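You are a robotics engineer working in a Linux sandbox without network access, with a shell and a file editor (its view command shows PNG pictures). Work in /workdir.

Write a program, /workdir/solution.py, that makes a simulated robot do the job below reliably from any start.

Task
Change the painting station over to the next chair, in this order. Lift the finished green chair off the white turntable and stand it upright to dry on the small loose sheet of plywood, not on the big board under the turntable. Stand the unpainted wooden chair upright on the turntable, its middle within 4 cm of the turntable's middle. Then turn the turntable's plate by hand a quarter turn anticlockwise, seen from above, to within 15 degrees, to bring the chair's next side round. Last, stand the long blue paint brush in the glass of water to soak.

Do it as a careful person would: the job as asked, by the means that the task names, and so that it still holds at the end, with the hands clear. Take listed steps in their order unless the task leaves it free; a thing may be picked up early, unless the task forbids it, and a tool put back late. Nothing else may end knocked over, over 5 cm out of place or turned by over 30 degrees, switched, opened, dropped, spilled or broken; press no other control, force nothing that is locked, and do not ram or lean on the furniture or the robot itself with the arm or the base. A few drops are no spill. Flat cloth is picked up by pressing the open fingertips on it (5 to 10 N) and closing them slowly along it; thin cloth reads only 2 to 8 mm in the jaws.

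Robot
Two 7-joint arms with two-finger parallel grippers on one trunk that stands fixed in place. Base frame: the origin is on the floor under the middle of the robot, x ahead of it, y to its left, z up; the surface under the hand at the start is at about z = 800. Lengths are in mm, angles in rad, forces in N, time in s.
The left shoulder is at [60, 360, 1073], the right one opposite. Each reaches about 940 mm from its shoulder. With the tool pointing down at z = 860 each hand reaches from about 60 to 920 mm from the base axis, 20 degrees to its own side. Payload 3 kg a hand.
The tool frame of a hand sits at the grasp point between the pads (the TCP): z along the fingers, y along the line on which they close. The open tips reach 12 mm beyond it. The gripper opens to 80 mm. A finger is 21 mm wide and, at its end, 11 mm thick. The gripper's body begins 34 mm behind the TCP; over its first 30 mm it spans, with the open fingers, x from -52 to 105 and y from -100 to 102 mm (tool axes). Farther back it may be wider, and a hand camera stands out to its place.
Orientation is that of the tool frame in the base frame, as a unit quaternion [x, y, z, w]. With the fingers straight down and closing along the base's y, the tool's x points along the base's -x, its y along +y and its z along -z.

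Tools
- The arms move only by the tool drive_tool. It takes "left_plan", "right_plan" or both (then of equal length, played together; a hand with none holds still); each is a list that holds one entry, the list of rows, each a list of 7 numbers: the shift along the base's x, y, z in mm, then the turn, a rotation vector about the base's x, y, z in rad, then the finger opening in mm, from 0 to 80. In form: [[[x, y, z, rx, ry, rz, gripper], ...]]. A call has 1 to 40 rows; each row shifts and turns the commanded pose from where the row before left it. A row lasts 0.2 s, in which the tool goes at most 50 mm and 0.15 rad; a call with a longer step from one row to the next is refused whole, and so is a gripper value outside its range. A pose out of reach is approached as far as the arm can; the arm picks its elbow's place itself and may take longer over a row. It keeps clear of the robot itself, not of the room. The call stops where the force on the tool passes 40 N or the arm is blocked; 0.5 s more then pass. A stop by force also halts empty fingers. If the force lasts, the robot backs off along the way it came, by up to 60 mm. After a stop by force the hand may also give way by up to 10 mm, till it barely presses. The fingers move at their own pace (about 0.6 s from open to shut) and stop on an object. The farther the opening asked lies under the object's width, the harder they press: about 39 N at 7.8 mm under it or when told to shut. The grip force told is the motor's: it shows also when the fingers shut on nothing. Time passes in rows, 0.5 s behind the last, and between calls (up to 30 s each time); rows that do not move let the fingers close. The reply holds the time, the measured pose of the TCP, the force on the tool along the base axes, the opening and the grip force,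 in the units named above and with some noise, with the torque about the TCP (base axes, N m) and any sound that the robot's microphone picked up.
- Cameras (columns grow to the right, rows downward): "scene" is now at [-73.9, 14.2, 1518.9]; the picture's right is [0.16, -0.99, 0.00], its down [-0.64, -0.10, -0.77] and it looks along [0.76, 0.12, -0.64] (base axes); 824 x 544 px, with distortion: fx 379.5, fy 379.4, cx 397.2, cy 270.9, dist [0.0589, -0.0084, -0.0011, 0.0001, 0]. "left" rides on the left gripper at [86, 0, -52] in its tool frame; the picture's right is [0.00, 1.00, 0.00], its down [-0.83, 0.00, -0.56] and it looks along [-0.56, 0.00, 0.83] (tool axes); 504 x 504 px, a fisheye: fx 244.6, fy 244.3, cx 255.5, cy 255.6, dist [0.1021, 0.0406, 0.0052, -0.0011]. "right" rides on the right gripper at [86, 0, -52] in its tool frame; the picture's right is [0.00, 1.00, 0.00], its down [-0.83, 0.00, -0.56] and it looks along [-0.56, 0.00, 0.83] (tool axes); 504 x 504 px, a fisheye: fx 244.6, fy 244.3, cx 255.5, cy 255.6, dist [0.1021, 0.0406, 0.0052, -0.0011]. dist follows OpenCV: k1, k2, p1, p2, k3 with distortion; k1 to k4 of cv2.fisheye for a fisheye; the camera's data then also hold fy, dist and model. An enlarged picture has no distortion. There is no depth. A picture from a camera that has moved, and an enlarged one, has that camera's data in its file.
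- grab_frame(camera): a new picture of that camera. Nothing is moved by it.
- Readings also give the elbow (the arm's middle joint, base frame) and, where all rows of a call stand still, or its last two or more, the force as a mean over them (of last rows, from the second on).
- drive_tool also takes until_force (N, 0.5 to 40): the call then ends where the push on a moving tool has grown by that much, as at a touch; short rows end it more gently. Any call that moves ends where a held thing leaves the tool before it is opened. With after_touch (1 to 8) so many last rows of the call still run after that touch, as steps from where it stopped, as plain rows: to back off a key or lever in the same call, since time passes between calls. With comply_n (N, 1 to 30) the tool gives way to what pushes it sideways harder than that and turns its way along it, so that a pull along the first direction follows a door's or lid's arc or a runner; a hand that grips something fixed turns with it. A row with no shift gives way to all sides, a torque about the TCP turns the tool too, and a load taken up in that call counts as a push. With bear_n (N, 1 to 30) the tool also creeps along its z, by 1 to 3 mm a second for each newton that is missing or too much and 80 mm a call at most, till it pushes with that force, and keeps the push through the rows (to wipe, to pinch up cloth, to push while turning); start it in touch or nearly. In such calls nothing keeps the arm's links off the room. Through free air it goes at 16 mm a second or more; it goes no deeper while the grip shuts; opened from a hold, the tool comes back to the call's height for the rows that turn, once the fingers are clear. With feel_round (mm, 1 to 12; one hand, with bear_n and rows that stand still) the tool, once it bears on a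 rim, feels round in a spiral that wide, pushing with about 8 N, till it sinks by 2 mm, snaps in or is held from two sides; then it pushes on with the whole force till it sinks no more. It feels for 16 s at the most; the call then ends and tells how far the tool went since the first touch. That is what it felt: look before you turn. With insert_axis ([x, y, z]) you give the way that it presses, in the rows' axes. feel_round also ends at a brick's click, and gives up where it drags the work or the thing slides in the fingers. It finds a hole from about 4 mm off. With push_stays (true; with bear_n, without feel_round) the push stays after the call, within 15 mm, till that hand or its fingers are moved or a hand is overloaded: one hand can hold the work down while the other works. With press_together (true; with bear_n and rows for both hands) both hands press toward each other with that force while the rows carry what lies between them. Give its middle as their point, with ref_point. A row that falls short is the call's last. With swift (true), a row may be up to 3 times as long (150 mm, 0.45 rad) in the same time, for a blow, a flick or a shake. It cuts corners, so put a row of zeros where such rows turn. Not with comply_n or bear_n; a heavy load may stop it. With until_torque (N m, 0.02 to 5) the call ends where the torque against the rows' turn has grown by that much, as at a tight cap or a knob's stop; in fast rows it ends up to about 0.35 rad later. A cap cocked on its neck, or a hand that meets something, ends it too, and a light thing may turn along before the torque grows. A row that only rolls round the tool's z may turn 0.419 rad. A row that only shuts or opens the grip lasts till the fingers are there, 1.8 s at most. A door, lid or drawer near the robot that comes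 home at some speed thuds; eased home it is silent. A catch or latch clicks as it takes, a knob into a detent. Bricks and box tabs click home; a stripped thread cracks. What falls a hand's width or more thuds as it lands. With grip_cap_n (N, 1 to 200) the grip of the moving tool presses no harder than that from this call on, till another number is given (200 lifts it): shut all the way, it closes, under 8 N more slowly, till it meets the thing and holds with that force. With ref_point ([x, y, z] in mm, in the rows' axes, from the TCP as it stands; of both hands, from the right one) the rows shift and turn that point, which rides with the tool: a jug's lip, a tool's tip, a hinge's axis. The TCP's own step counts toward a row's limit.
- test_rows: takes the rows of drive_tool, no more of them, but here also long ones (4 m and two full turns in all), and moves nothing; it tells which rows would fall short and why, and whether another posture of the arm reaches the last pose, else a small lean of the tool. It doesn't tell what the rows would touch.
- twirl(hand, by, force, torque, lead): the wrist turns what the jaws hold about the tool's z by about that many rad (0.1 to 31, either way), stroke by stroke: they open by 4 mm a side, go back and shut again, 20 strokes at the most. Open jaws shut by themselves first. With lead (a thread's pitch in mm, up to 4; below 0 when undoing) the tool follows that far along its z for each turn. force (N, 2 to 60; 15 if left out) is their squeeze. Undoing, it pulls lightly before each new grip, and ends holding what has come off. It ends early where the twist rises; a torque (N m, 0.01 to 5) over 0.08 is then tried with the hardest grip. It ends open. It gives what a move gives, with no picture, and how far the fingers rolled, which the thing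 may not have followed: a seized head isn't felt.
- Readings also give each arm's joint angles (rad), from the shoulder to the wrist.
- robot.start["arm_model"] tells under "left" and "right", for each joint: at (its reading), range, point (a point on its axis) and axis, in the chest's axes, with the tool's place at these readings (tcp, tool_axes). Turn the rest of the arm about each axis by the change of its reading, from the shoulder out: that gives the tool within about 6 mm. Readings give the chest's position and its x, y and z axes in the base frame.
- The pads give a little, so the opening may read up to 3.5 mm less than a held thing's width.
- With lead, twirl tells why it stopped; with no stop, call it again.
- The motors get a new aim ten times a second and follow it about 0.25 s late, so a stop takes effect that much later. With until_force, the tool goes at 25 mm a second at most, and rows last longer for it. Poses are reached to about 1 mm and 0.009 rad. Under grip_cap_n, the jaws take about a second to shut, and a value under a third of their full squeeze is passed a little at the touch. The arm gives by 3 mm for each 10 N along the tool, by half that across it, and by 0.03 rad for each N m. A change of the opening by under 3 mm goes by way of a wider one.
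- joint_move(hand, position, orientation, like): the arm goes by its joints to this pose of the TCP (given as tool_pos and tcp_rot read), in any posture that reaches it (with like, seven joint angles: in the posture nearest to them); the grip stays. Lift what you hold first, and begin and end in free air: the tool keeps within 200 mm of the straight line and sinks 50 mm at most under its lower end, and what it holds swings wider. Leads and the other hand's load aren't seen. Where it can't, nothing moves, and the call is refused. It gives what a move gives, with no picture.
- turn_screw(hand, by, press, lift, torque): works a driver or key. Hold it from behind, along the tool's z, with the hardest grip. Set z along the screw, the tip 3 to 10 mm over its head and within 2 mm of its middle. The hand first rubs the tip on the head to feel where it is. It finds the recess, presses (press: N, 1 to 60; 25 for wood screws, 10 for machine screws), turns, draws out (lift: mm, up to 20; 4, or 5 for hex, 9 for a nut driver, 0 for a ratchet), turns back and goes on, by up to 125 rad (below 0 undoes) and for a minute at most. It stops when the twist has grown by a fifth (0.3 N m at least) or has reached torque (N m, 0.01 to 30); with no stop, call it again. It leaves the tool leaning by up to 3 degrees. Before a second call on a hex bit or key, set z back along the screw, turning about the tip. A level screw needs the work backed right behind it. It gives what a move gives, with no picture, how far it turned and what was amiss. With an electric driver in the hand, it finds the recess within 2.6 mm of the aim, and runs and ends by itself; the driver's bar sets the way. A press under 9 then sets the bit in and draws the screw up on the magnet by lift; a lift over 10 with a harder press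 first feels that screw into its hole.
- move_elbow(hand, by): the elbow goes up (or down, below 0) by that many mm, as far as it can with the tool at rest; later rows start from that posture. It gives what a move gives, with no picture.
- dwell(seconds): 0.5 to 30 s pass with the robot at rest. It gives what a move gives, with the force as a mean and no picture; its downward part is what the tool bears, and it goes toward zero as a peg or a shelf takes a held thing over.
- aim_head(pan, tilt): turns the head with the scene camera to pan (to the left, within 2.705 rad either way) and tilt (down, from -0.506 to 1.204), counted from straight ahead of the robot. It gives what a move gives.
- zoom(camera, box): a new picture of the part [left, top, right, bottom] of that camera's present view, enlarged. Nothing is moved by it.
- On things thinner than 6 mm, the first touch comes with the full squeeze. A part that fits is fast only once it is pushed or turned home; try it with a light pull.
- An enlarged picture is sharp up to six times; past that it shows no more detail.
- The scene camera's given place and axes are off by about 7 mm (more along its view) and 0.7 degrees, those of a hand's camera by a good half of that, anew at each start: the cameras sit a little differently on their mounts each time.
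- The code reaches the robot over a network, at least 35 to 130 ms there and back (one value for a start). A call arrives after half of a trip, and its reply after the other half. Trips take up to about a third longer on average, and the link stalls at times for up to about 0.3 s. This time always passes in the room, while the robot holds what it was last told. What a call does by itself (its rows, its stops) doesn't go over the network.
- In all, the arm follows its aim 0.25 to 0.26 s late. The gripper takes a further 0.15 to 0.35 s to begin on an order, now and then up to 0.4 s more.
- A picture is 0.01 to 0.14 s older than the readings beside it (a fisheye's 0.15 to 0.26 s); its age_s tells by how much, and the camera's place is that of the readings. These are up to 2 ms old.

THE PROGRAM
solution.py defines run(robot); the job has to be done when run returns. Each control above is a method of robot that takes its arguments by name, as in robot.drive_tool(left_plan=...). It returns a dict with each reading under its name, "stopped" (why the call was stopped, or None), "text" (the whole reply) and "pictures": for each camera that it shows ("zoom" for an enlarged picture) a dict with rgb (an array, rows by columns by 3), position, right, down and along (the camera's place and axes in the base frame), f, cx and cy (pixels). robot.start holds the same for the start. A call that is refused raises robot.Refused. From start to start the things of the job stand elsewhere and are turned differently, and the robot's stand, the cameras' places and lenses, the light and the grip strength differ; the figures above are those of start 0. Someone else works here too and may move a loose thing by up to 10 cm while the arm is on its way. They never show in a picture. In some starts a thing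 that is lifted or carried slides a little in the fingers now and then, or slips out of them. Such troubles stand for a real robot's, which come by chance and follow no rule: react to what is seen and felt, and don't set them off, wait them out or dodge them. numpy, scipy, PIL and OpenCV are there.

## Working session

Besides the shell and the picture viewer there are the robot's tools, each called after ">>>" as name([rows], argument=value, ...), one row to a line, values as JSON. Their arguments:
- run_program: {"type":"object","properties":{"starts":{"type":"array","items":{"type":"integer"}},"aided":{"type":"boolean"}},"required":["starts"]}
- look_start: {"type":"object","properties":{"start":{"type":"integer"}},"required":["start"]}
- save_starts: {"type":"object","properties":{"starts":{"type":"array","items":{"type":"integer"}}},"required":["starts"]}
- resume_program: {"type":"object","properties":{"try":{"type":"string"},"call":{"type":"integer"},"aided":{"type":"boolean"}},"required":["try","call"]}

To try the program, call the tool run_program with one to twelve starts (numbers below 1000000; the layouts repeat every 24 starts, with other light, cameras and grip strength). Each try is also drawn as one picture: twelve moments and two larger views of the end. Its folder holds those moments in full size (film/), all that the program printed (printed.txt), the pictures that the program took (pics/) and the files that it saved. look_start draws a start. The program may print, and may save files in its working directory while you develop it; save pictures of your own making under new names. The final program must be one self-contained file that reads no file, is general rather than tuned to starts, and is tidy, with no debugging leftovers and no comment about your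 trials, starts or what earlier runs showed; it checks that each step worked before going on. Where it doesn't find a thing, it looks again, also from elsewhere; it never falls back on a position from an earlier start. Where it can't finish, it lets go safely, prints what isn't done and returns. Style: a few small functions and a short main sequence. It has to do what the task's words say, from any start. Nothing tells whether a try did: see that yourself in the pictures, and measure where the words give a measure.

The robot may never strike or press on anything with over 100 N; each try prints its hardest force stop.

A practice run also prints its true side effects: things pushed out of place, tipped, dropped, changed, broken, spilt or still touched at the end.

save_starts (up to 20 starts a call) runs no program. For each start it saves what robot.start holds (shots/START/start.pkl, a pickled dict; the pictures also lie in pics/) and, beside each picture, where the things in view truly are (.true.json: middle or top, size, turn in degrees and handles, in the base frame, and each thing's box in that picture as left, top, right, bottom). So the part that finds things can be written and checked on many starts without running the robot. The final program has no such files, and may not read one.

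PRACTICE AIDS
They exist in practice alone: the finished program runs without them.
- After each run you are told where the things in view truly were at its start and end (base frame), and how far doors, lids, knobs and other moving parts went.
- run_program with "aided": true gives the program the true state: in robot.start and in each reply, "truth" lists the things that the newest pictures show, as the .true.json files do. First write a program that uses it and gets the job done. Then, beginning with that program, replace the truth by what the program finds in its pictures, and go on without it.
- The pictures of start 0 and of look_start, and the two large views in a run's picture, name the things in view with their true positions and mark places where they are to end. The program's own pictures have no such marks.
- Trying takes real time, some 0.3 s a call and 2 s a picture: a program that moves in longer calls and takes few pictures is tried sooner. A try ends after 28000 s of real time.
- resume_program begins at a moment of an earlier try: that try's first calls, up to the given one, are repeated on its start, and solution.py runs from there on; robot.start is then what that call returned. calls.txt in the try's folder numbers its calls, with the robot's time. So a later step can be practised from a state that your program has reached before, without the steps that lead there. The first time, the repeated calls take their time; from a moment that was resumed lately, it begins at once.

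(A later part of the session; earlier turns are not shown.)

```bash
cd /workdir; cat src/a_geom.py src/b_arm.py src/c_things.py
```

```text
"""Changes the painting station over to the next chair. Lengths in mm, poses as 4x4 matrices."""
import copy
import itertools
from collections import namedtuple
from contextlib import suppress

import cv2
import numpy as np
from scipy.spatial import ConvexHull
from scipy.spatial.distance import cdist
from scipy.spatial.transform import Rotation

X, Y, Z = np.eye(3)
CROSS = np.cross(np.eye(3), np.eye(3)[:, None]).reshape(3, 9)
TABLE_Z, SHEET_Z, BOARD_Z, PLATE_Z = 800.0, 809.0, 809.0, 880.0
PLATE_RADIUS, GLASS_RADIUS, GLASS_HEIGHT = 140.0, 39.0, 92.0
HIGH = PLATE_Z + 185  # above everything on the table
REACH = 1020  # how far from the shoulder things are sought


class Failed(Exception):
    """A step could not be done."""


# ---------------------------------------------------------------- geometry

def unit(v):
    return v / (np.linalg.norm(v, axis=-1, keepdims=True) + 1e-12)


def pose(position=(0, 0, 0), turn=(0, 0, 0)):
    """Pose (or poses) from a position and a rotation vector."""
    position, turn = np.broadcast_arrays(np.array(position, float), np.array(turn, float))
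    angle = np.linalg.norm(turn, axis=-1)[..., None, None] + 1e-12
    K = (turn @ CROSS).reshape(turn.shape + (3,)) / angle
    T = np.zeros(position.shape[:-1] + (4, 4))
    T[..., :3, :3] = np.eye(3) + np.sin(angle) * K + (1 - np.cos(angle)) * K @ K
    T[..., :3, 3], T[..., 3, 3] = position, 1
    return T


def spin(axis, degrees):
    return pose(turn=np.multiply.outer(np.radians(degrees), axis))


def frame(position, y, z):
    """Pose with the given z axis and, as nearly as may be, the given y axis."""
    x = unit(np.cross(y, z))
    return np.vstack([np.column_stack([x, np.cross(unit(z), x), unit(z), position]), [0, 0, 0, 1]])


def moved(T, points):
    return points @ np.swapaxes(T[..., :3, :3], -1, -2) + T[..., None, :3, 3]


def apart(A, B, points):
    """How far the points lie apart, at most, between two poses."""
    return np.linalg.norm(moved(A, points) - moved(B, points), axis=-1).max(-1)


def rotation_vector(R):
    sines = R.reshape(R.shape[:-2] + (9,)) @ CROSS.T / 2
    cosine = (np.trace(R, axis1=-2, axis2=-1) - 1) / 2
    if cosine.min() < -0.9999:
        return Rotation.from_matrix(R).as_rotvec()
    return unit(sines) * np.arctan2(np.linalg.norm(sines, axis=-1), cosine)[..., None]


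def turn_between(A, B):
    """Rotation vector, in base axes, that takes A's orientation to B's."""
    return rotation_vector(B[..., :3, :3] @ np.swapaxes(A[..., :3, :3], -1, -2))


def heading(T):
    """Degrees by which a pose is turned about the vertical."""
    return np.degrees(np.arctan2(T[1, 0], T[0, 0]))


def is_level(T):
    return T[2, 2] > 0.9999


def line(A, B, step=20.0, step_turn=0.08):
    """Evenly spaced poses from A (left out) to B; for rows of poses, equally many in each row."""
    A, B = np.broadcast_arrays(A, B)
    shift, turn = (B - A)[..., None, :3, 3], turn_between(A, B)[..., None, :]
    count = int(max(np.linalg.norm(shift, axis=-1).max() / step, np.linalg.norm(turn, axis=-1).max() / step_turn)) + 1
    share = np.arange(1, count + 1)[:, None] / count
    return pose(A[..., None, :3, 3] + share * shift, share * turn) @ pose(turn=turn_between(np.eye(4), A)[..., None, :])


def hoisted(T, points, level):
    """The poses raised, where need be, till none of their points is under the level."""
    return pose(np.maximum(0, level - moved(T, points)[..., 2].min(-1))[..., None] * Z) @ T


def cheapest(costs, surcharge, rivals=5):
    """Index and sum of the least cost plus surcharge(index), among the first few that have a finite one."""
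    totals = {}
    for i in np.argsort(costs):
        if len(totals) >= rivals or costs[i] >= min(totals.values(), default=np.inf):
            break
        total = costs[i] + surcharge(i)
        if np.isfinite(total):
            totals[i] = total
    return min(totals.items(), key=lambda item: item[1], default=(None, np.inf))


def grid(*axes):
    return np.stack(np.meshgrid(*axes, indexing='ij'), -1).reshape(-1, len(axes))


def box_skin(low, high, step):
    """Points on the surface of a box."""
    points = grid(*[np.linspace(a, b, int(abs(b - a) / step) + 2) for a, b in zip(low, high)])
    return points[(np.isclose(points, low) | np.isclose(points, high)).any(1)]


# ---------------------------------------------------------------- the arm

PALM = np.vstack([box_skin((-33, -101, -100), (33, 101, -34), 17), box_skin((-52, -25, -100), (-34, 25, -44), 25),
                  box_skin((50, -22, -85), (97, 22, -48), 20), box_skin((105, -20, -95), (114, 20, -72), 25)])


def fingers(opening):
    """Points on both fingers, in the tool frame."""
    one = np.vstack([box_skin((-10.5, 0, -8), (10.5, 11, 12), 11), box_skin((-10.5, 4, -34), (10.5, 24, -20), 14)])
    one = one + Y * opening / 2
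    return np.vstack([one, one * (1, -1, 1)])


HAND = np.vstack([PALM, fingers(80)])


class Arm:
    """Kinematics of one arm and its moves; the robot's last reply is kept in `state`."""

    def __init__(self, robot, side):
        model = robot.start['arm_model'][side]
        chest = np.array(robot.start['chest position'])
        self.robot, self.side, self.state, self.opening = robot, side, robot.start, 80.0
        self.home, self.axes = np.array(model['at']), unit(np.array(model['axis']))
        self.points = model['point'] + chest
        self.low, self.high = np.array(model['range']).T + [[0.06], [-0.06]]
        self.low[3] = 0.52
        self.tool_home = frame(model['tcp'] + chest, *np.array(model['tool_axes'])[1:])
        self.shoulder, self.wall = self.points[0], None

    def read(self, name):
        return np.array(self.state[f'{self.side}_{name}'])

    @property
    def tool(self):
        return pose(self.read('tool_pos'), Rotation.from_quat(self.read('tcp_rot')).as_rotvec())

    @property
    def joints(self):
        return self.read('joint angles')

    def forward(self, q):
        """Tool poses, joint places and joint axes for rows of joint angles."""
        links = pose(self.points, (q - self.home)[..., None] * self.axes) @ pose(-self.points)
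        for j in range(1, 7):
            links[:, j] = links[:, j - 1] @ links[:, j]
        places, axes = moved(links, self.points[:, None])[:, :, 0], (links[..., :3, :3] @ self.axes[..., None])[..., 0]
        return links[:, 6] @ self.tool_home, places, axes

    def solve(self, targets, q, rounds=6, relax=0.0):
        """Joint angles near q that reach the targets, and which do; relax draws them off the limits and the wall."""
        for _ in range(rounds):
            tool, places, axes = self.forward(q)
            error = np.hstack([(targets[:, :3, 3] - tool[:, :3, 3]) / 300, turn_between(tool, targets)])
            J = np.concatenate([np.cross(axes, tool[:, None, :3, 3] - places) / 300, axes], 2).transpose(0, 2, 1)
            wish = relax * (np.clip(q, self.low + 0.5, self.high - 0.5) - q - q * (0, 0, 0.4, 0, 0.1, 0, 0))
            for j, margin, pull in ((3, 180, 0.005), (5, 160, 0.02)) if relax and self.wall is not None else ():
                joint, outward = places[:, j:j + 1], self.wall[:3, 1]
                crowded = np.clip((margin - (joint - self.wall[:3, 3]) @ outward) / 100, 0, 1)
                wish[:, :j] += relax * pull * crowded * (np.cross(axes[:, :j], joint - places[:, :j]) @ outward)
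            damping = (1e-4 + 0.05 * (error ** 2).sum(1))[:, None, None] * np.eye(6)
            step = wish + (J.mT @ np.linalg.solve(J @ J.mT + damping, error[..., None] - J @ wish[..., None]))[..., 0]
            q = np.clip(q + step / np.maximum(1, np.abs(step).max(1, keepdims=True) / 0.5), self.low, self.high)
        return q, np.linalg.norm(error, axis=1) < 0.006

    def strain(self, q):
        """How awkward the postures are."""
        tight = np.maximum(0, 1 - np.minimum(q - self.low, self.high - q) / 0.4)
        return (tight ** 2).sum(-1) + 0.15 * q[..., 2] ** 2 + 0.08 * q[..., 4] ** 2

    def postures(self, targets):
        """For each target the easiest posture, and its strain (inf where out of reach)."""
        seeds = np.tile(self.home, (3 * len(targets), 1))
        seeds[:, 6] = np.tile(self.low[6] + np.array([0.15, 0.5, 0.85]) * (self.high[6] - self.low[6]), len(targets))
        goals = np.repeat(targets, 3, 0)
        q, reached = self.solve(goals, self.solve(goals, seeds, 24, 0.4)[0])
        strain = np.where(reached, self.strain(q), np.inf).reshape(-1, 3)
        return q.reshape(-1, 3, 7)[np.arange(len(targets)), strain.argmin(1)], strain.min(1)

    def follow(self, q, stops):
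        """Joint angles along straight moves from postures q through rows of stops, and each way's effort (or inf)."""
        paths = np.concatenate([line(a, b, 35, 0.14) for a, b in zip(stops, stops[1:])], 1)
        tracks = np.tile(np.broadcast_to(q, (len(paths), 7))[:, None], (1, paths.shape[1] + 1, 1))
        able = np.ones(len(paths), bool)
        for k in range(paths.shape[1]):
            if able.any():
                tracks[able, k + 1], reached = self.solve(paths[able, k], tracks[able, k], 4)
                able[able] = reached
        steps = np.linalg.norm(np.diff(tracks, axis=1), axis=2)
        return tracks, np.where(able & (steps.max(1) < 0.7), self.strain(tracks).max(1) + 0.15 * steps.sum(1), np.inf)

    def balls(self, q):
        """Centres and radii of balls that cover the arm from the upper arm to the flange."""
        tool, places, axes = self.forward(q)
        elbow, wrist, last, along = places[:, 3], places[:, 5], places[:, 6], tool[:, :3, 2]
        centres = [places[:, 2], elbow + 30 * axes[:, 3], elbow - 30 * axes[:, 3], wrist + 35 * axes[:, 5],
                   wrist - 35 * axes[:, 5]] + [elbow + s * (wrist - elbow) for s in (0.25, 0.5, 0.75)]
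        centres += [tool[:, :3, 3] - back * along for back in (130, 170, 210, 240)]
        return np.stack(centres, 1), np.array([65, 65, 65, 58, 58, 78, 78, 78, 52, 52, 52, 50])

    def call(self, name, **arguments):
        try:
            self.state = getattr(self.robot, name)(**arguments)
        except self.robot.Refused as refusal:
            raise Failed(f'a move was refused: {refusal}') from None
        return self.state['stopped']

    def drive(self, path, **options):
        """Leads the tool through the poses; returns why it was stopped, or None."""
        for first in range(0, len(path), 40):
            poses = np.concatenate([[self.tool], path[first:first + 40]])
            rows = np.c_[np.diff(poses[:, :3, 3], axis=0), turn_between(poses[:-1], poses[1:]),
                         np.full(len(poses) - 1, self.opening)]
            if self.call('drive_tool', **{f'{self.side}_plan': [rows.tolist()]}, **options):
                return self.state['stopped']
        return None

    def go(self, target, step=20.0, **options):
        return self.drive(line(self.tool, target, step), **options)

    def reach(self, target, step=20.0, **options):
        """Like go, but the tool has to get there."""
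        if self.go(target, step, **options):
            raise Failed(f"the hand was stopped: {self.state['stopped']}")
        if apart(self.tool, target, HAND) > 8:
            raise Failed('the arm fell short of a pose')

    def grip(self, opening, **options):
        """Moves the fingers and returns the opening that they reach."""
        self.opening = float(opening)
        self.call('drive_tool', **{f'{self.side}_plan': [[[0.0] * 6 + [self.opening]] * 6]}, **options)
        return float(self.read('width'))

    def swing(self, goal):
        """Goes to a posture along the straight way of the joints."""
        start = self.joints
        hops = int(np.abs(goal - start).max() / 0.9) + 1
        for q in np.linspace(start, goal, hops + 1)[1:]:
            tool = self.forward(q[None])[0][0]
            if self.call('joint_move', hand=self.side, position=tool[:3, 3].tolist(), like=q.tolist(),
                         orientation=Rotation.from_matrix(tool[:3, :3]).as_quat().tolist()):
                raise Failed(f"the arm was stopped on its way: {self.state['stopped']}")


# ---------------------------------------------------------------- shapes of the things

# The tool's pose on a thing, the opening to come with, the width that the jaws should read, and a cost.
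Grasp = namedtuple('Grasp', 'tool opening width cost')


def box(low, high):
    return grid(*zip(low, high))


def ring(radius, z, count=36):
    angles = np.arange(count) * 2 * np.pi / count
    return np.c_[radius * np.cos(angles), radius * np.sin(angles), np.full(count, z)]


def slab(x0, x1, *levels):
    """Corners of a part from x0 to x1 wide, given by levels (z, least y, greatest y)."""
    return np.array([(x, y, z) for x in (x0, x1) for z, *ys in levels for y in ys], float)


def creases(corners, step):
    """Points along the sharp edges of a convex part, each with the edge's direction."""
    hull, points = ConvexHull(corners), []
    for i, j in zip(np.repeat(range(len(hull.simplices)), 3), hull.neighbors.ravel()):
        if i < j and hull.equations[i, :3] @ hull.equations[j, :3] < 0.8:
            a, b = corners[np.intersect1d(hull.simplices[i], hull.simplices[j])]
            count = int(np.linalg.norm(b - a) / step) + 1
            points += [(a + (b - a) * (k + 0.5) / count, unit(b - a)) for k in range(count)]
    return np.array(points)


class Thing:
    """A shape of convex parts, with its pose once it has been seen.

    probes: (points, the cue that they should show, weight); heart: (point, cue) that is sure to show;
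    steps: mm and degrees between the poses that a search tries; rests: the ways in which it may lie;
    sure: the score from which a sighting is believed; outlined: whether its outline is fitted too;
    bars: ends of its straight members, along which the picture's edges should run.
    """

    def __init__(self, name, parts, probes=(), heart=(np.zeros(3), None), steps=(4, 360), sure=0.5, outlined=True,
                 grasps=(), rests=(), bars=()):
        self.name, self.probes, self.heart, self.steps, self.sure = name, probes, heart, steps, sure
        self.outlined, self.grasps, self.rests, self.bars = outlined, list(grasps), rests, np.array(bars)
        self.pose = self.missed_at = self.hold = None
        self.corners = np.vstack(parts)
        self.edges = np.vstack([creases(part, np.ptp(self.corners, axis=0).sum() / 70) for part in parts])
        self.faces = [np.unique(ConvexHull(part).equations.round(4), axis=0) for part in parts]

    def shift(self, A, B):
        """How far the thing's corners lie apart between two poses; a round thing's turn doesn't count."""
        return apart(A, B, self.corners if self.steps[1] < 360 else np.zeros((1, 3)))

    def distance(self, points):
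        """How far the points lie outside the thing."""
        local = self.pose[:3, :3].T @ (points.reshape(-1, 3) - self.pose[:3, 3]).T
        gaps = np.maximum(self.corners.min(0)[:, None] - local, local - self.corners.max(0)[:, None]).max(0)
        near = gaps < 110
        gaps[near] = np.min([(faces[:, :3] @ local[:, near] + faces[:, 3:]).max(0) for faces in self.faces], axis=0)
        return gaps.reshape(points.shape[:-1])

    def covers(self, eye, points):
        """Which rays from the eye through the points meet the thing; all in its own frame."""
        met = np.zeros(len(points), bool)
        for faces in self.faces:
            slope = (points - eye) @ faces[:, :3].T
            reach = -(faces[:, :3] @ eye + faces[:, 3]) / np.where(slope == 0, 1e-9, slope)
            met |= np.where(slope < 0, reach, 0).max(1) < np.where(slope >= 0, reach, np.inf).min(1)
        return met


def mirrored(parts, axis=X):
    return parts + [part * (1 - 2 * axis) for part in parts]


def back_y(z):
    """Middle of a chair's leaning back at a height."""
    return -25.7 - 0.158 * (z - 70)


def make_chair(name, cue):
    """A chair that faces along its y, with its origin on the floor."""
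    parts = [box((-34, -28, 60.5), (34, 43, 69.5))]
    parts += mirrored([box((24, 31.5, 0), (33.5, 41.5, 60.5)), slab(24, 33.3, (0, -29, -20), (69.5, -31.2, -20.2)),
                       slab(24, 33, (69.5, -31.2, -20.2), (167, -45.2, -37))])
    rails = (105.5, 130.5, 153)
    parts += [slab(-24, 24, *[(h, back_y(h) - 2, back_y(h) + 2) for h in (z - 7, z + 7)]) for z in rails]
    legs = grid((-28.5, 28.5), (-25, 36.5), (12, 30, 48))
    back = np.vstack([grid((-28.5, 28.5), [0], (85, 105, 125, 145, 162)), grid((-12, 12), [0], rails)])
    back += np.outer(back_y(back[:, 2]), Y)
    air = np.array([(x, back_y(z), z) for x, z in [(0, 85), (-10, 85), (10, 85), (0, 180), (-20, 184), (20, 184)]])
    air = np.vstack([air, grid((-54, 54), [-34], (110, 150)), grid((-20, 20), (-8, -62), (135, 160))])
    probes = [(legs, cue, 0.3), (back, cue, 0.5), (grid((-22, 0, 22), (-10, 30), [68]), cue, 0.2), (air, cue, -0.15)]
    rests = [spin(Y, 90), spin(Y, -90), spin(X, 84.5), spin(X, -129), spin(X, -90)]
    bars = [[(28.5, back_y(z), z) for z in zs] for zs in ((72, 120), (120, 167))] + [[(34, -28, 65), (34, 43, 65)]]
    bars = mirrored([np.array(bar) for bar in bars + [[(28.5, y, 0), (28.5, y, 58)] for y in (-25, 36.5)]])
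    bars += [[(-24, y, z), (24, y, z)] for y, z in [(43, 65), (-28, 65)] + [(back_y(z), z) for z in rails]]
    return Thing(name, parts, probes, (np.array([0, 8, 67]), cue.replace('wood', 'warm')), (6, 10), 0.66,
                 grasps=chair_grasps(), rests=rests, bars=bars)


def chair_grasps():
    """Grasps on one post, across both, across the seat, on its edge and on a leg; most suit only a fallen chair."""
    up, front, grasps = unit(Z - 0.158 * Y), unit(Y + 0.158 * Z), []
    for lean, side in itertools.product(range(0, 136, 15), (-1, 1)):
        c, s = np.cos(np.radians(lean)), side * np.sin(np.radians(lean))
        for z, cost in [(145 - 18 * s * s, 0.0), (153, 0.9) if lean < 70 else (100, 0.3)]:
            grasps.append((frame((side * 28, back_y(z), z), front, -c * up - s * X), 44, 8, cost))
            grasps.append((frame((0, back_y(z), z) - 2 * s * front, X, -c * up - s * front), 80, 67, cost + 0.5))
        if 75 <= lean <= 90:
            grasps.append((frame((0, back_y(141), 141) + 3 * s * front, X, -c * up - s * front), 80, 67, 1.6))
        if lean >= 30:
            grasps.append((frame((0, 31 if side > 0 else -20, 63), X, -c * Z - s * Y), 80, 67, 1.0))
        if lean >= 45:
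            grasps.append((frame((side * 27, 5, 65), Z, -c * Y - s * X), 36, 9, 1.0))
        if 60 <= lean <= 120:
            grasps.append((frame((0, 36 if side > 0 else -21, 65), Z, -c * X - s * Y), 30, 9, 1.2))
        if lean >= 45 and lean % 30:
            for one, y in ((-1, -25), (1, 36.5)):
                grasps.append((frame((side * 28.5, y, 28), Y, c * Z - s * X), 36, 10, 1.6))
                grasps.append((frame((one * 28.5, 36.5 if side > 0 else -25, 28), X, c * Z - s * Y), 36, 10, 1.6))
    return [Grasp(tool @ spin(Z, roll), *rest) for tool, *rest in grasps for roll in (0, 180)]


def make_brush():
    """A brush along its x, bristles at the positive end."""
    def rod(*stations):
        return np.vstack([ring(radius, x, 6)[:, [2, 0, 1]] for x, radius in stations])

    def on_axis(*xs):
        return grid(xs, [0], [0])

    handle = np.linspace(-106, 51, 14)
    probes = [(on_axis(*handle), 'blue', 0.6), (grid(handle[::2], (-13, 13), [0]), 'blue', -0.5),
              (on_axis(-114, -120, -132, 59, 65, 75), 'blue', -0.3), (on_axis(92, 98, 104), 'warm', 0.4),
              (grid((90, 102), (-13, 13), [0]), 'warm', -0.12), (on_axis(62, 72, 82), 'warm', -0.12)]
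    grasps = [Grasp(pose((x, 0, -3)) @ spin(Y, pitch) @ frame((-10.5 * np.sign(pitch), 0, 12), Y * flip, -Z),
                    34, 6, cost + abs(pitch) / 30)
              for x, cost in ((-37, 0.0), (-52, 0.9), (-76, 1.8), (-20, 0.2), (5, 0.4), (35, 0.6), (60, 0.9), (80, 1.3))
              for pitch in (0, -15, 15, -30, 30) for flip in (1, -1)]
    return Thing('brush', [rod((-111, 1.3), (-66, 2.4), (28, 4.1), (94, 2.8), (112.5, 0.8))], probes,
                 (np.zeros(3), 'blue'), (3, 3), 0.7, False, grasps)


def make_sheet():
    def border(margin):
        a, b = 112.5 + margin, 82 + margin
        return np.vstack([grid(np.linspace(-100, 100, 6), (-b, b), [9]), grid((-a, a), np.linspace(-70, 70, 5), [9])])

    probes = [(border(-9), 'warm', 0.7), (grid((-60, 0, 60), (-35, 35), [9]), 'warm', 0.3), (border(14), 'warm', -1.3)]
    return Thing('plywood sheet', [box((-112.5, -82, 0), (112.5, 82, 9))], probes, (9 * Z, 'warm'), (10, 6), 0.62)


def make_glass():
    probes = [(ring(GLASS_RADIUS - 0.7, GLASS_HEIGHT - 1), 'thin line', 0.9),
              (ring(48, GLASS_HEIGHT, 18), 'thin line', -0.4), (ring(29, GLASS_HEIGHT, 12), 'thin line', -0.2),
              (ring(24, 66, 10), 'water', 0.5), (ring(62, 66, 14), 'water', -0.5)]
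    return Thing('glass', [np.vstack([ring(36, 0, 12), ring(GLASS_RADIUS + 2, GLASS_HEIGHT, 12)])], probes,
                 steps=(3, 360), sure=0.63, outlined=False)


def make_turntable():
    probes = [(ring(120, 16), 'blue', 0.8), (ring(70, 80, 12), 'blue', -1.5),
              (ring(PLATE_RADIUS - 12, 80, 24), 'pale', 0.4), (ring(PLATE_RADIUS + 12, 80, 24), 'warm', 0.4),
              (ring(PLATE_RADIUS, 74), 'edge', 0.6), (ring(PLATE_RADIUS - 25, 80, 24), 'edge', -0.4)]
    plate = np.vstack([ring(PLATE_RADIUS, 78), ring(PLATE_RADIUS, 64)])
    return Thing('turntable', [plate], probes, steps=(5, 360), sure=0.68)


def make_wall():
    """The wall on the right, which runs along its x; its y points into the room."""
    along = np.linspace(150, 800, 40)
    return Thing('wall', [box((-2000, -500, -900), (3000, 0, 2000))],
                 [(grid(along, [0], [0]), 'crease', 1.0), (grid(along, [45], [0]), 'crease', -0.3)])


def make_fittings():
    """The big board; the control box, teach arm, pots and model table; the space beyond the table's near edge.

    All are placed from the turntable, in the wall's axes.
    """
    def block(x, y, turn, length, width, height):
        corners = box((-length / 2, -width / 2, -50), (length / 2, width / 2, height))
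        return moved(pose((x, y, 0)) @ spin(Z, turn), corners)

    others = [block(62, 298, -46, 150, 140, 78), block(-42, 457, 0, 110, 110, 150), block(-274, 636, 0, 215, 55, 52),
              block(-313, 866, 0, 135, 135, 101), block(-150, 900, 0, 500, 400, 45)]
    return (Thing('board', [block(-11, 181, -46, 540, 482, BOARD_Z - TABLE_Z)]), Thing('other things', others),
            Thing('brink', [block(-880, 400, 0, 400, 2000, 200)]))


def make_pads():
    """The black pads of the open fingers, in the tool frame."""
    inside = grid((-5, 5), (-45, 45), (0, 6))
    outside = np.vstack([grid([0], (-34, 34, -56, 56), [4]), grid([12], (-46, 46), [14]), grid([-12], (-44, 44), [-6])])
    return Thing('finger pads', mirrored([box((-9, 40.3, -4.1), (9, 49, 10))], Y),
                 [(inside, 'black', 1), (outside, 'black', -0.7)])


def make_hand(opening):
    """What the hand hides from its own camera."""
    finger = [box((-12, -2, -10), (12, 14, 14)), slab(-13, 13, (-36, 0, 34), (-8, -2, 17))]
    body = box((-60, -140, -110), (36, 140, -35))
    return Thing('hand', mirrored([part + Y * opening / 2 for part in finger], Y) + [body])


# Every way in which a fallen chair might lean on something, in steps of 24 degrees.
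LEANINGS = [spin(X, tilt) @ spin(Z, tilt + turn) for tilt in range(24, 180, 24)
            for turn in np.linspace(0, 360, int(15 * np.sin(np.radians(tilt))), endpoint=False)]
# The brush's poses when it leans on the rim of the glass, in the glass's frame.
SOAKING = np.concatenate([spin(Z, np.arange(0, 360, 4)) @ pose((foot, 0, 9)) @ spin(Y, slope) @ pose(-112.5 * X)
                          for foot, slope in ((33, 50), (31, 53), (26, 56), (18, 60), (8, 65))])
```

```bash
cd /workdir; cat src/f_station.py src/h_hand.py
```

```text
# ---------------------------------------------------------------- the room, and moving in it

class Room:
    """What is known of the things on the table, and the working (right) arm's way among them."""

    def __init__(self, robot):
        self.robot, self.arm, self.idle = robot, Arm(robot, 'right'), Arm(robot, 'left')
        self.green, self.wooden = make_chair('green chair', 'green'), make_chair('wooden chair', 'wood')
        self.turntable, self.sheet, self.glass, self.brush = make_turntable(), make_sheet(), make_glass(), make_brush()
        self.things = [self.turntable, self.sheet, self.glass, self.brush, self.green, self.wooden]
        self.wall, (self.board, self.others, self.brink) = make_wall(), make_fittings()

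    def point(self, ahead, aside, z=TABLE_Z):
        """The point that far along the wall from the shoulder, and that far out from it."""
        return moved(self.wall.pose, np.array([[ahead, aside, z - TABLE_Z]]))[0]

    def obstacles(self, but=None):
        things = [self.wall, self.others, self.turntable, self.glass, self.brush, self.green, self.wooden]
        return [thing for thing in things if thing.pose is not None and thing is not but]

    def clearances(self, q, opening, touched=None, ignored=None, floor=TABLE_Z):
        """Distances of the arm and hand from each obstacle (columns), for rows of joint angles."""
        tools = self.arm.forward(q)[0]
        centres, radii = self.arm.balls(q)
        points = np.concatenate([centres, moved(tools, PALM), moved(tools, fingers(opening))], 1)
        balls, solid = len(radii), len(radii) + len(PALM)
        radii = np.r_[radii, np.zeros(points.shape[1] - balls)]
        heights = points[..., 2] - radii
        gaps = [heights[:, :balls] - max(floor, TABLE_Z + 25), heights[:, :solid] - floor - 10,
                heights - floor + (40 if touched else 0)]
        for thing in self.obstacles(ignored):
            gaps.append((thing.distance(points) - radii)[:, :solid if thing is touched else None])
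        off_base = points[:, 8:] - self.arm.shoulder
        off_base[..., 2] = np.maximum(off_base[..., 2], 0)
        gaps.append(np.linalg.norm(off_base, axis=2) - radii[8:] - 130)
        other, other_radii = self.idle.balls(self.idle.joints[None])
        other = np.vstack([other[0], self.idle.shoulder - np.outer([0, 150, 300], Z)])
        few = np.r_[:balls, balls:len(radii):6]
        between = cdist(other, points[:, few].reshape(-1, 3)) - np.r_[other_radii + 25, 160, 110, 110][:, None]
        gaps.append(between.min(0).reshape(len(q), -1) - radii[few])
        return np.stack([gap.min(1) for gap in gaps], 1)

    def load_clearances(self, q, thing, hold, sag):
        """The same for a thing that the tool holds at that pose; it may slide down in the jaws by sag."""
        points = moved(self.arm.forward(q)[0] @ np.linalg.inv(hold), thing.edges[::3, 0])
        points = np.concatenate([points, points - sag * Z], 1)
        gaps = [points[..., 2] - TABLE_Z - 15] + [other.distance(points) for other in self.obstacles(thing)]
        return np.stack([gap.min(1) for gap in gaps], 1) - 8

    def crowding(self, thing, poses):
        """How closely other things, steps in the table's surface and its edge hem the thing in at each pose."""
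        points = moved(poses, thing.edges[::3, 0])
        reaches = [(other, 150) for other in self.obstacles(thing)]
        reaches += [(other, 45) for other in (self.board, self.sheet, self.brink)]
        return sum(np.maximum(0, 1 - other.distance(points).min(1) / reach) ** 2 for other, reach in reaches)

    def on_step(self, tools, opening):
        """At which tool poses a finger would come down on the board or the sheet, short of its depth."""
        tips = moved(tools, fingers(opening + 8)) + 4 * Z
        return np.minimum(self.board.distance(tips), self.sheet.distance(tips)).min(-1) < 0

    def route(self, goal):
        """Postures by which the empty hand gets to the goal posture, high above the table."""
        arm, ends = self.arm, np.array([self.arm.joints, goal])
        want = self.clearances(ends, 80, floor=HIGH - 40).min(1) - 2
        shifts = [self.wall.pose[:3, :3] @ s for s in ([-30, 30, 60], [-70, 90, 130], [-150, 200, 200])]
        tools = arm.forward(ends)[0]
        outs, ins = [[[]] + [[q] for q in arm.solve(pose(shifts) @ tool, np.tile(end, (3, 1)), 12)[0]]
                     for end, tool in zip(ends, tools)]
        middle = arm.forward(ends.mean(0, keepdims=True))[0]
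        middle[0, :3, 3] = self.point(430, 420, 1250)
        hubs = [[], list(arm.solve(middle, ends.mean(0, keepdims=True), 20, 0.3)[0])]
        for hub, (out, into) in itertools.product(hubs, sorted(itertools.product(range(4), repeat=2), key=sum)):
            stops = [ends[0]] + outs[out] + hub + ins[into] + [goal]
            way = np.vstack([np.linspace(a, b, int(np.abs(b - a).max() / 0.07) + 2) for a, b in zip(stops, stops[1:])])
            off = np.linalg.norm(arm.forward(way)[0][:, None, :3, 3] - tools[:, :3, 3], axis=2)
            if (self.clearances(way, 80, floor=HIGH - 40).min(1) > np.minimum(30, (want + 0.1 * off).min(1))).all():
                return stops[1:]
        return None

    def rise(self):
        """Lifts the hand above everything on the table."""
        high = hoisted(self.arm.tool, HAND, HIGH + 5)
        if high[2, 3] > self.arm.tool[2, 3] + 8:
            self.arm.go(high, step=30)

    def travel(self, goal):
        self.rise()
        stops = self.route(goal)
        if stops is None:
            raise Failed('there is no free way for the arm')
        for q in stops:
            self.arm.swing(q)

    def park_idle_arm(self):
        idle = self.idle
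        idle.go(pose(max(0, 1200 - idle.tool[2, 3]) * Z) @ idle.tool, step=40)
        idle.swing(idle.postures((pose(idle.shoulder + (130, 250, 150)) @ spin(Y, 180))[None])[0][0])


def tightness(gaps, from_here=False):
    """Cost of passing obstacles at these distances (rows along a way); inf if it comes too near one."""
    if (gaps < (np.minimum(6, gaps[0] - 6) if from_here else 6)).any():
        return np.inf
    return float(((np.clip(36 - gaps.min(0), 0, 30) / 30) ** 2).sum())


# ---------------------------------------------------------------- carrying

# Ways to set a thing down: its poses on a base, the poses from which the base is looked at before, and their costs.
Goals = namedtuple('Goals', 'base poses lookouts costs')
# Which of a thing's grasps to use, the posture from which to come down to it, and where to take the thing.
Plan = namedtuple('Plan', 'index hover goals cost')


def backed(tool):
    """The tool drawn back from a grasp, though never downward."""
    return hoisted(tool @ pose(-70 * Z), np.zeros((1, 3)), tool[..., 2, 3])


def plan_carry(room, q, thing, grasp, goals):
    """The way from posture q with the thing in hand: (tool poses from the lift to the goal, which goal, cost)."""
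    arm, start = room.arm, room.arm.forward(q[None])[0][0]
    corners = moved(np.linalg.inv(grasp.tool), thing.corners)
    ends = goals.base.pose @ goals.poses @ grasp.tool
    hands = moved(ends, PALM)
    roomy = (goals.base.distance(hands).min(1) > 6) & (hands[..., 2].min(1) > TABLE_Z + 15)
    which = np.flatnonzero(np.isfinite(goals.costs) & roomy)
    if len(which):
        postures, strain = arm.postures(ends[which])
        gaps = room.clearances(postures, grasp.opening, thing, ignored=thing).min(1)
        which = which[np.isfinite(strain) & (gaps > -30)]
    ends = ends[which]
    load = moved(start, corners)
    floor = PLATE_Z if room.turntable.distance(load).min() < 25 else TABLE_Z
    neighbour = min(room.turntable, room.glass, key=lambda other: other.distance(load).min())
    away = unit((load.mean(0) - neighbour.pose[:3, 3]) * (1, 1, 0))
    for extra, aside in ((0, 0), (70, 0), (0, 80), (70, 140), (150, 0)) if len(which) else ():
        lookouts = pose(extra * Z) @ goals.base.pose @ goals.lookouts[which] @ grasp.tool
        level = max(moved(lookouts, corners)[..., 2].min(), floor + 55 + extra)
        lift = pose(aside * away) @ hoisted(start, corners, level)
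        overs = pose((lookouts - ends)[:, 2:3, 3] * Z) @ ends
        up, effort_up = arm.follow(q, [start[None], lift[None]])
        if effort_up[0] + tightness(room.load_clearances(up[0], thing, grasp.tool, 0), True) == np.inf:
            continue
        there, effort = arm.follow(up[0, -1], [np.broadcast_to(lift, ends.shape), lookouts, overs])
        down, effort_down = arm.follow(there[:, -1], [overs, ends, backed(ends), hoisted(backed(ends), HAND, HIGH + 5)])

        def surcharge(i):
            cost = tightness(room.load_clearances(there[i], thing, grasp.tool, 22), True)
            if np.isfinite(cost):
                way = np.vstack([up[0], there[i], down[i]])
                cost += tightness(room.clearances(way, grasp.opening, thing, ignored=thing), True)
            return cost

        i, cost = cheapest(goals.costs[which] + (extra + aside) / 150 + effort + effort_down / 2, surcharge)
        if i is not None:
            return [lift, lookouts[i], overs[i], ends[i]], which[i], cost
    return None, None, np.inf


def plan_pick(room, thing, goals):
    """The best grasp with which the thing can be brought to one of the goals; its cost is inf if there is none."""
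    arm = room.arm
    tools = thing.pose @ np.array([grasp.tool for grasp in thing.grasps])
    stepped = [room.on_step(tool, grasp.opening) for tool, grasp in zip(tools, thing.grasps)]
    which = np.flatnonzero((moved(tools, PALM)[..., 2].min(1) > TABLE_Z + 15) & ~np.array(stepped))
    if not len(which):
        return Plan(None, None, goals, np.inf)
    tools = tools[which]
    q, costs = arm.postures(tools)
    tracks, effort = arm.follow(q, [tools, backed(tools), hoisted(backed(tools), HAND, HIGH + 5)])
    costs += effort + [thing.grasps[k].cost for k in which] + 1.5 * np.maximum(0, -tools[:, 2, 0])

    def surcharge(i):
        grasp = thing.grasps[which[i]]
        near = tightness(room.clearances(tracks[i], grasp.opening, thing))
        return near + 0.5 * plan_carry(room, q[i], thing, grasp, goals)[2] if np.isfinite(near) else near

    i, cost = cheapest(costs, surcharge, 4)
    return Plan(None, None, goals, cost) if i is None else Plan(which[i], tracks[i, -1], goals, cost)


def free_places(room, thing, rest=np.eye(4)):
    """Goals on the bare table or board, to put a thing down in that way and take it anew; a few for each heading."""
    ahead, aside, turns = grid(np.arange(-560, -190, 60), np.arange(-50, 500, 60), np.arange(0, 360, 45)).T
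    corners = moved(rest, thing.corners)
    rest = pose(-np.r_[corners[:, :2].mean(0), corners[:, 2].min()]) @ rest
    poses = pose(np.c_[ahead, aside, 0 * ahead]) @ spin(Z, turns) @ rest
    points = moved(room.board.pose @ poses, thing.edges[::3, 0])
    free = np.min([other.distance(points).min(1) for other in room.obstacles(thing)], axis=0)
    off_sheet, off_board = [flat.distance(points * (1, 1, 0) + (TABLE_Z - 20) * Z) for flat in (room.sheet, room.board)]
    on_board, margin = off_board.max(1) < -10, 45 if thing is room.brush else 15
    even = (off_sheet.min(1) > margin + 10) & (on_board | (off_board.min(1) > margin))
    poses[on_board, 2, 3] += BOARD_Z - TABLE_Z
    handy = -poses[:, 0, 0] if thing is room.brush else -poses[:, 0, 1] - poses[:, 0, 2]
    elsewhere = thing.shift(room.board.pose @ poses, thing.pose) > 60
    costs = 1 - handy / 2 + 2 * np.maximum(0, 1 - free / 160)
    costs = np.where(even & elsewhere & (free > 40), costs, np.inf).reshape(-1, 8)
    costs[np.argsort(np.argsort(costs, 0), 0) >= 7] = np.inf
    return Goals(room.board, poses, pose(60 * Z) @ poses, costs.ravel())


def onward_costs(room, thing, places, goals):
    """What it would cost to take the thing on to the goals, for a few of the likeliest places; else inf."""
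    here, costs = thing.pose, np.full(len(places.costs), np.inf)
    for i in np.argsort(places.costs)[:min(24, np.isfinite(places.costs).sum())]:
        thing.pose = places.base.pose @ places.poses[i]
        if np.isfinite(costs).sum() < 6:
            costs[i] = plan_pick(room, thing, goals).cost
    thing.pose = here
    return costs


def plan_move(room, thing, goals):
    """A plan that takes the thing to a goal or, where that is awkward, first to a free place."""
    plans = [plan_pick(room, thing, goals)]
    for rest in [np.eye(4), *thing.rests[:4 * int(thing.pose[2, 2] < 0.9)]] if plans[0].cost > 5 else []:
        places = free_places(room, thing, rest)
        plans.append(plan_pick(room, thing, places))
        if plans[-1].index is not None:
            face_down = rest[2, 2] < -0.5
            costs = onward_costs(room, thing, places, free_places(room, thing) if face_down else goals)
            plan = plan_pick(room, thing, places._replace(costs=np.where(costs < plans[0].cost - 2.5, costs, np.inf)))
            if plan.index is not None:
                return plan
    return next((plan for plan in plans if plan.index is not None), None)


def pushes(room, thing, count=20000):
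    """The likeliest poses for the shut fingertips beside the thing, the ways to push it from them, and their costs."""
    draw, points, ways = np.random.default_rng(), moved(thing.pose, thing.edges[:, 0]), spin(Z, range(0, 360, 10))
    floor = max(TABLE_Z, points[:, 2].min())
    lengthwise = np.ptp(points @ ways[:, :3, 0].T, axis=0)
    way_costs = 3 * room.crowding(thing, pose(65 * ways[:, :3, 0]) @ thing.pose) + lengthwise / 150
    way, spots = draw.choice(np.argsort(way_costs)[:12], count), draw.choice(points, count)
    behind, sideways, forward, yaw = draw.uniform((12, -0.3, 0, -55), (28, 0.3, 0.55, 55), (count, 4)).T
    yaw[::5] += 180
    tools = pose(spots) @ ways[way] @ pose(-np.outer(behind, X), np.c_[sideways, forward, 0 * yaw])
    tools = hoisted(tools @ spin(Z, yaw) @ spin(X, 180), fingers(0), floor)
    lever = np.abs(((spots - points.mean(0)) * ways[way, :3, 1]).sum(1))
    wedging = (forward ** 2 + sideways ** 2) * (4 + 8 * np.abs(np.sin(np.radians(yaw))))
    costs = way_costs[way] + (lever + spots[:, 2] - floor) / 60 + wedging
    hands = moved(tools, np.vstack([PALM, fingers(0)]))
    around = [other.distance(hands).min(1) for other in room.obstacles(thing)]
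    which = np.flatnonzero((np.min(around, axis=0) > 2) & (hands[:, :len(PALM), 2].min(1) > floor + 12))[:3000]
    hands = np.hstack([hands[which], moved(tools[which], box_skin((-10.5, -11, -8), (10.5, 11, 12), 4))])
    gaps = np.min([thing.distance(hands + up * Z).min(1) for up in range(0, 100, 20)], axis=0)
    costs = np.where(gaps > 2, costs[which] + np.maximum(0, 9 - gaps) / 5, np.inf)
    which = which[np.argsort(costs)[:400]]
    return tools[which], ways[way[which], :3, 0], np.sort(costs)[:400]


def plan_push(room, thing):
    """A stroke of the shut fingertips that takes the thing toward free space: (posture above, first and last pose)."""
    arm, (firsts, ways, costs) = room.arm, pushes(room, thing)
    lasts = pose(85 * ways) @ firsts
    q, strain = arm.postures(firsts)
    up, effort_up = arm.follow(q, [firsts, hoisted(firsts, HAND, HIGH + 5)])
    on, effort_on = arm.follow(q, [firsts, lasts, hoisted(lasts, HAND, HIGH + 5)])
    tracks, effort = np.hstack([up, on]), effort_up + effort_on / 2
    i, _ = cheapest(costs + strain + effort,
                    lambda i: tightness(room.clearances(tracks[i], 0, thing, ignored=thing) + 4))
    if i is None:
        raise Failed(f'there is no way to take the {thing.name}')
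    return up[i, -1], firsts[i], lasts[i]


def touch_down(arm, target, before, beyond, step=0.6):
    """Lowers the tool; tells whether it met something between so far before and beyond the target."""
    if arm.go(pose(before * Z) @ target, step=4, until_force=3):
        return False
    return bool(arm.go(pose(-beyond * Z) @ target, step=step, until_force=2.2))


def approach(room, eyes, thing, grasp, hover):
    """Brings the hand to just before the grasp, making sure twice that the thing is still there."""
    planned = thing.pose
    found_again = thing.missed_at is not None and thing.shift(thing.missed_at, planned) < 15
    room.travel(hover)
    for close in (False, True):
        if close:
            room.arm.opening = grasp.opening
            room.arm.reach(backed(thing.pose @ grasp.tool))
        view = eyes.look()
        eyes.notice(view, thing)
        if close or view.share(thing, planned) > 0.8:
            if not (eyes.track(view, thing) or found_again) or thing.shift(thing.pose, planned) > 25:
                thing.missed_at = planned
                raise Failed(f'the {thing.name} is not where it was')


def pick(room, eyes, thing, plan):
    """Takes the thing as planned, and notes the grasp as it came out."""
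    arm, grasp = room.arm, thing.grasps[plan.index]
    thing.grasps[plan.index] = grasp._replace(cost=grasp.cost + 0.4)
    approach(room, eyes, thing, grasp, plan.hover)
    target = thing.pose @ grasp.tool
    try:
        if thing is room.brush:
            touch_down(arm, target, 8, 3.5)
        else:
            arm.go(target, step=4, until_force=3)
        if apart(arm.tool, target, HAND) > 8:
            raise Failed(f'the hand did not get round the {thing.name}')
        if arm.state['stopped']:
            arm.go(pose(0.8 * Z) @ arm.tool)
        width = arm.grip(0)
        if width < 2.5 or abs(width - grasp.width) > 4.5:
            raise Failed(f'the jaws closed to {width:.0f} mm, not on the {thing.name}')
    except Failed:
        thing.grasps = [other._replace(cost=other.cost + 0.5 * (np.linalg.norm((other.tool - grasp.tool)[:, 3]) < 25))
                        for other in thing.grasps]
        release(room, grasp.opening)
        raise
    thing.hold = grasp._replace(tool=np.linalg.solve(thing.pose, arm.tool))
    if thing.outlined:
        eyes.note_hold(thing)


def holding(arm, thing):
    """Tells whether the thing is still in the jaws, and brings its pose up to date with the hand's."""
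    if thing.hold:
        thing.pose = arm.tool @ np.linalg.inv(thing.hold.tool)
        if arm.read('width') < max(2.5, thing.hold.width - 10):
            thing.hold = None
    return bool(thing.hold)


def check_hold(room, eyes, thing):
    """Looks how the thing sits in the jaws now; returns the picture."""
    view = eyes.look()
    if thing.outlined:
        thing.hold = thing.hold._replace(tool=eyes.hold_of(view, thing))
    if not holding(room.arm, thing):
        raise Failed(f'the {thing.name} has slipped out')
    return view


def carry(room, eyes, thing, goals):
    """Takes the held thing near a goal and looks at both; returns the goal's pose."""
    arm, seen = room.arm, goals.base is room.board
    for count in range(4):
        higher = pose(70 * Z * (count == 1 and not seen))
        raised = goals._replace(lookouts=higher @ goals.lookouts)
        stops, goal, _ = plan_carry(room, arm.joints, thing, thing.hold, raised)
        if stops is None:
            continue
        arm.reach(stops[0], step=10)
        arm.reach(stops[1], step=25)
        view = check_hold(room, eyes, thing)
        eyes.notice(view, thing, goals.base)
        seen = goals.base is room.board or eyes.track(view, goals.base) or seen
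        place = goals.base.pose @ goals.poses[goal]
        if (seen or count) and apart(place @ thing.hold.tool, stops[3], HAND) < 30:
            return place
    raise Failed(f'there is no way to set the {thing.name} down')


def put(room, eyes, thing, goals):
    """Sets the held thing down at one of the goals, and lets go of it once it rests there."""
    arm = room.arm
    for _ in range(3 if thing.outlined else 1):
        place = carry(room, eyes, thing, goals)
        end = place @ thing.hold.tool
        arm.reach(pose((arm.tool - end)[2, 3] * Z) @ end)
        rests = touch_down(arm, end, 30, 24, step=1.2)
        check_hold(room, eyes, thing)
        if rests and thing.shift(pose((place - thing.pose)[2, 3] * Z) @ thing.pose, place) < 28:
            release(room, thing.hold.opening)
            thing.pose, thing.hold = place, None
            return
    raise Failed(f'the {thing.name} did not come to rest where it should')


def release(room, opening):
    room.arm.grip(opening)
    room.arm.go(backed(room.arm.tool), step=10)
    room.rise()


def put_aside(room, eyes, thing):
    """Gets rid of the thing gently if it is still held: on a free place, upright or lying, or else straight below."""
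    for rest in [np.eye(4), *thing.rests[:3]]:
        if holding(room.arm, thing):
            with suppress(Failed):
                put(room, eyes, thing, free_places(room, thing, rest))
    if holding(room.arm, thing):
        room.arm.go(pose(-300 * Z) @ room.arm.tool, step=3, until_force=2.5)
        opening, thing.hold = thing.hold.opening, None
        release(room, opening)


def push_clear(room, thing):
    """Pushes the thing out of a place where the hand can't take it."""
    arm, (hover, first, last) = room.arm, plan_push(room, thing)
    room.travel(hover)
    arm.grip(0)
    arm.reach(pose(70 * Z) @ first)
    touch_down(arm, first, 16, 2)
    arm.go(pose(2 * Z) @ arm.tool)
    start = arm.tool
    arm.go(pose((last - first)[:3, 3]) @ start, step=4, until_force=5)
    thing.pose = pose(0.7 * (arm.tool - start)[:3, 3] * (1, 1, 0)) @ thing.pose
    arm.go(pose(70 * Z - 0.1 * (last - first)[:3, 3]) @ arm.tool, step=6, until_force=5)


def bring(room, eyes, thing, goals, arrived):
    """Moves the thing to one of the goals, trying again till it is seen to have arrived."""
    for _ in range(12):
        try:
            plan = plan_move(room, thing, goals)
            if plan is None:
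                push_clear(room, thing)
            else:
                pick(room, eyes, thing, plan)
                put(room, eyes, thing, plan.goals)
        except Failed as trouble:
            print(f'Trying again: {trouble}')
            put_aside(room, eyes, thing)
        eyes.locate(thing)
        if arrived():
            return
    raise Failed(f'the {thing.name} could not be put in its place')


def plan_drag(room, degrees):
    """An arc for the shut fingertips near the plate's rim, pulling rather than shoving: (posture above, tool poses)."""
    arm, centre = room.arm, room.turntable.pose[:3, 3] * (1, 1, 0) + PLATE_Z * Z
    outward = np.degrees(np.arctan2(*(centre - arm.shoulder)[1::-1]))
    middles, tilts, yaws, shares = grid(outward + np.arange(100, 261, 10), (45, 55, 65), range(-30, 31, 15), (0, 0.4)).T
    arcs = []
    for turn in np.linspace(-degrees / 2, degrees / 2, int(abs(degrees) / 3) + 2):
        radius = PLATE_RADIUS - 15 - abs(degrees / 2 - turn) / 8  # widening, so that the tips can only slip backward
        tips = (pose(centre) @ spin(Z, middles + turn) @ pose((radius, 0, 15.5)))[:, :3, 3]
        arcs.append(pose(tips) @ spin(Z, outward + yaws + shares * turn) @ spin(Y, 180 - tilts) @ spin(Z, 180))
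    arcs = np.array(arcs)
    shove = (unit(np.diff(arcs[..., :3, 3], axis=0)) * arcs[1:, :, :3, 2]).sum(2).max(0)
    first, last = hoisted(pose(30 * Z) @ arcs[[0, -1]] @ pose(-20 * Z), HAND, HIGH + 5)
    q, strain = arm.postures(first)
    tracks, effort = arm.follow(q, [first, pose(30 * Z) @ arcs[0], *arcs[::4], arcs[-1], pose(30 * Z) @ arcs[-1], last])
    i, _ = cheapest(strain + effort + np.abs(tilts - 50) / 60 + np.maximum(0, shove),
                    lambda i: tightness(room.clearances(tracks[i], 0, room.turntable)))
    if i is None:
        raise Failed("the plate's rim is out of reach")
    return q[i], arcs[:, i]


def drag_plate(room, degrees):
    """Turns the plate by about that much."""
    arm, centre, (hover, arc) = room.arm, room.turntable.pose[:3, 3], plan_drag(room, degrees)
    room.travel(hover)
    arm.grip(0)
    arm.reach(pose(30 * Z) @ arc[0])
    if touch_down(arm, arc[0], 9, 6):
        path = pose((arm.tool - arc[0])[2, 3] * Z) @ arc[np.r_[0, 0, 0, :len(arc), -1]]
        arm.drive(path, bear_n=4, insert_axis=[0, 0, -1])
        room.wooden.pose = pose(centre, np.radians(degrees) * Z) @ pose(-centre) @ room.wooden.pose
    arm.go(pose(30 * Z) @ arm.tool, step=6)
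    arm.go(hoisted(arm.tool @ pose(-20 * Z), HAND, HIGH + 5))
```

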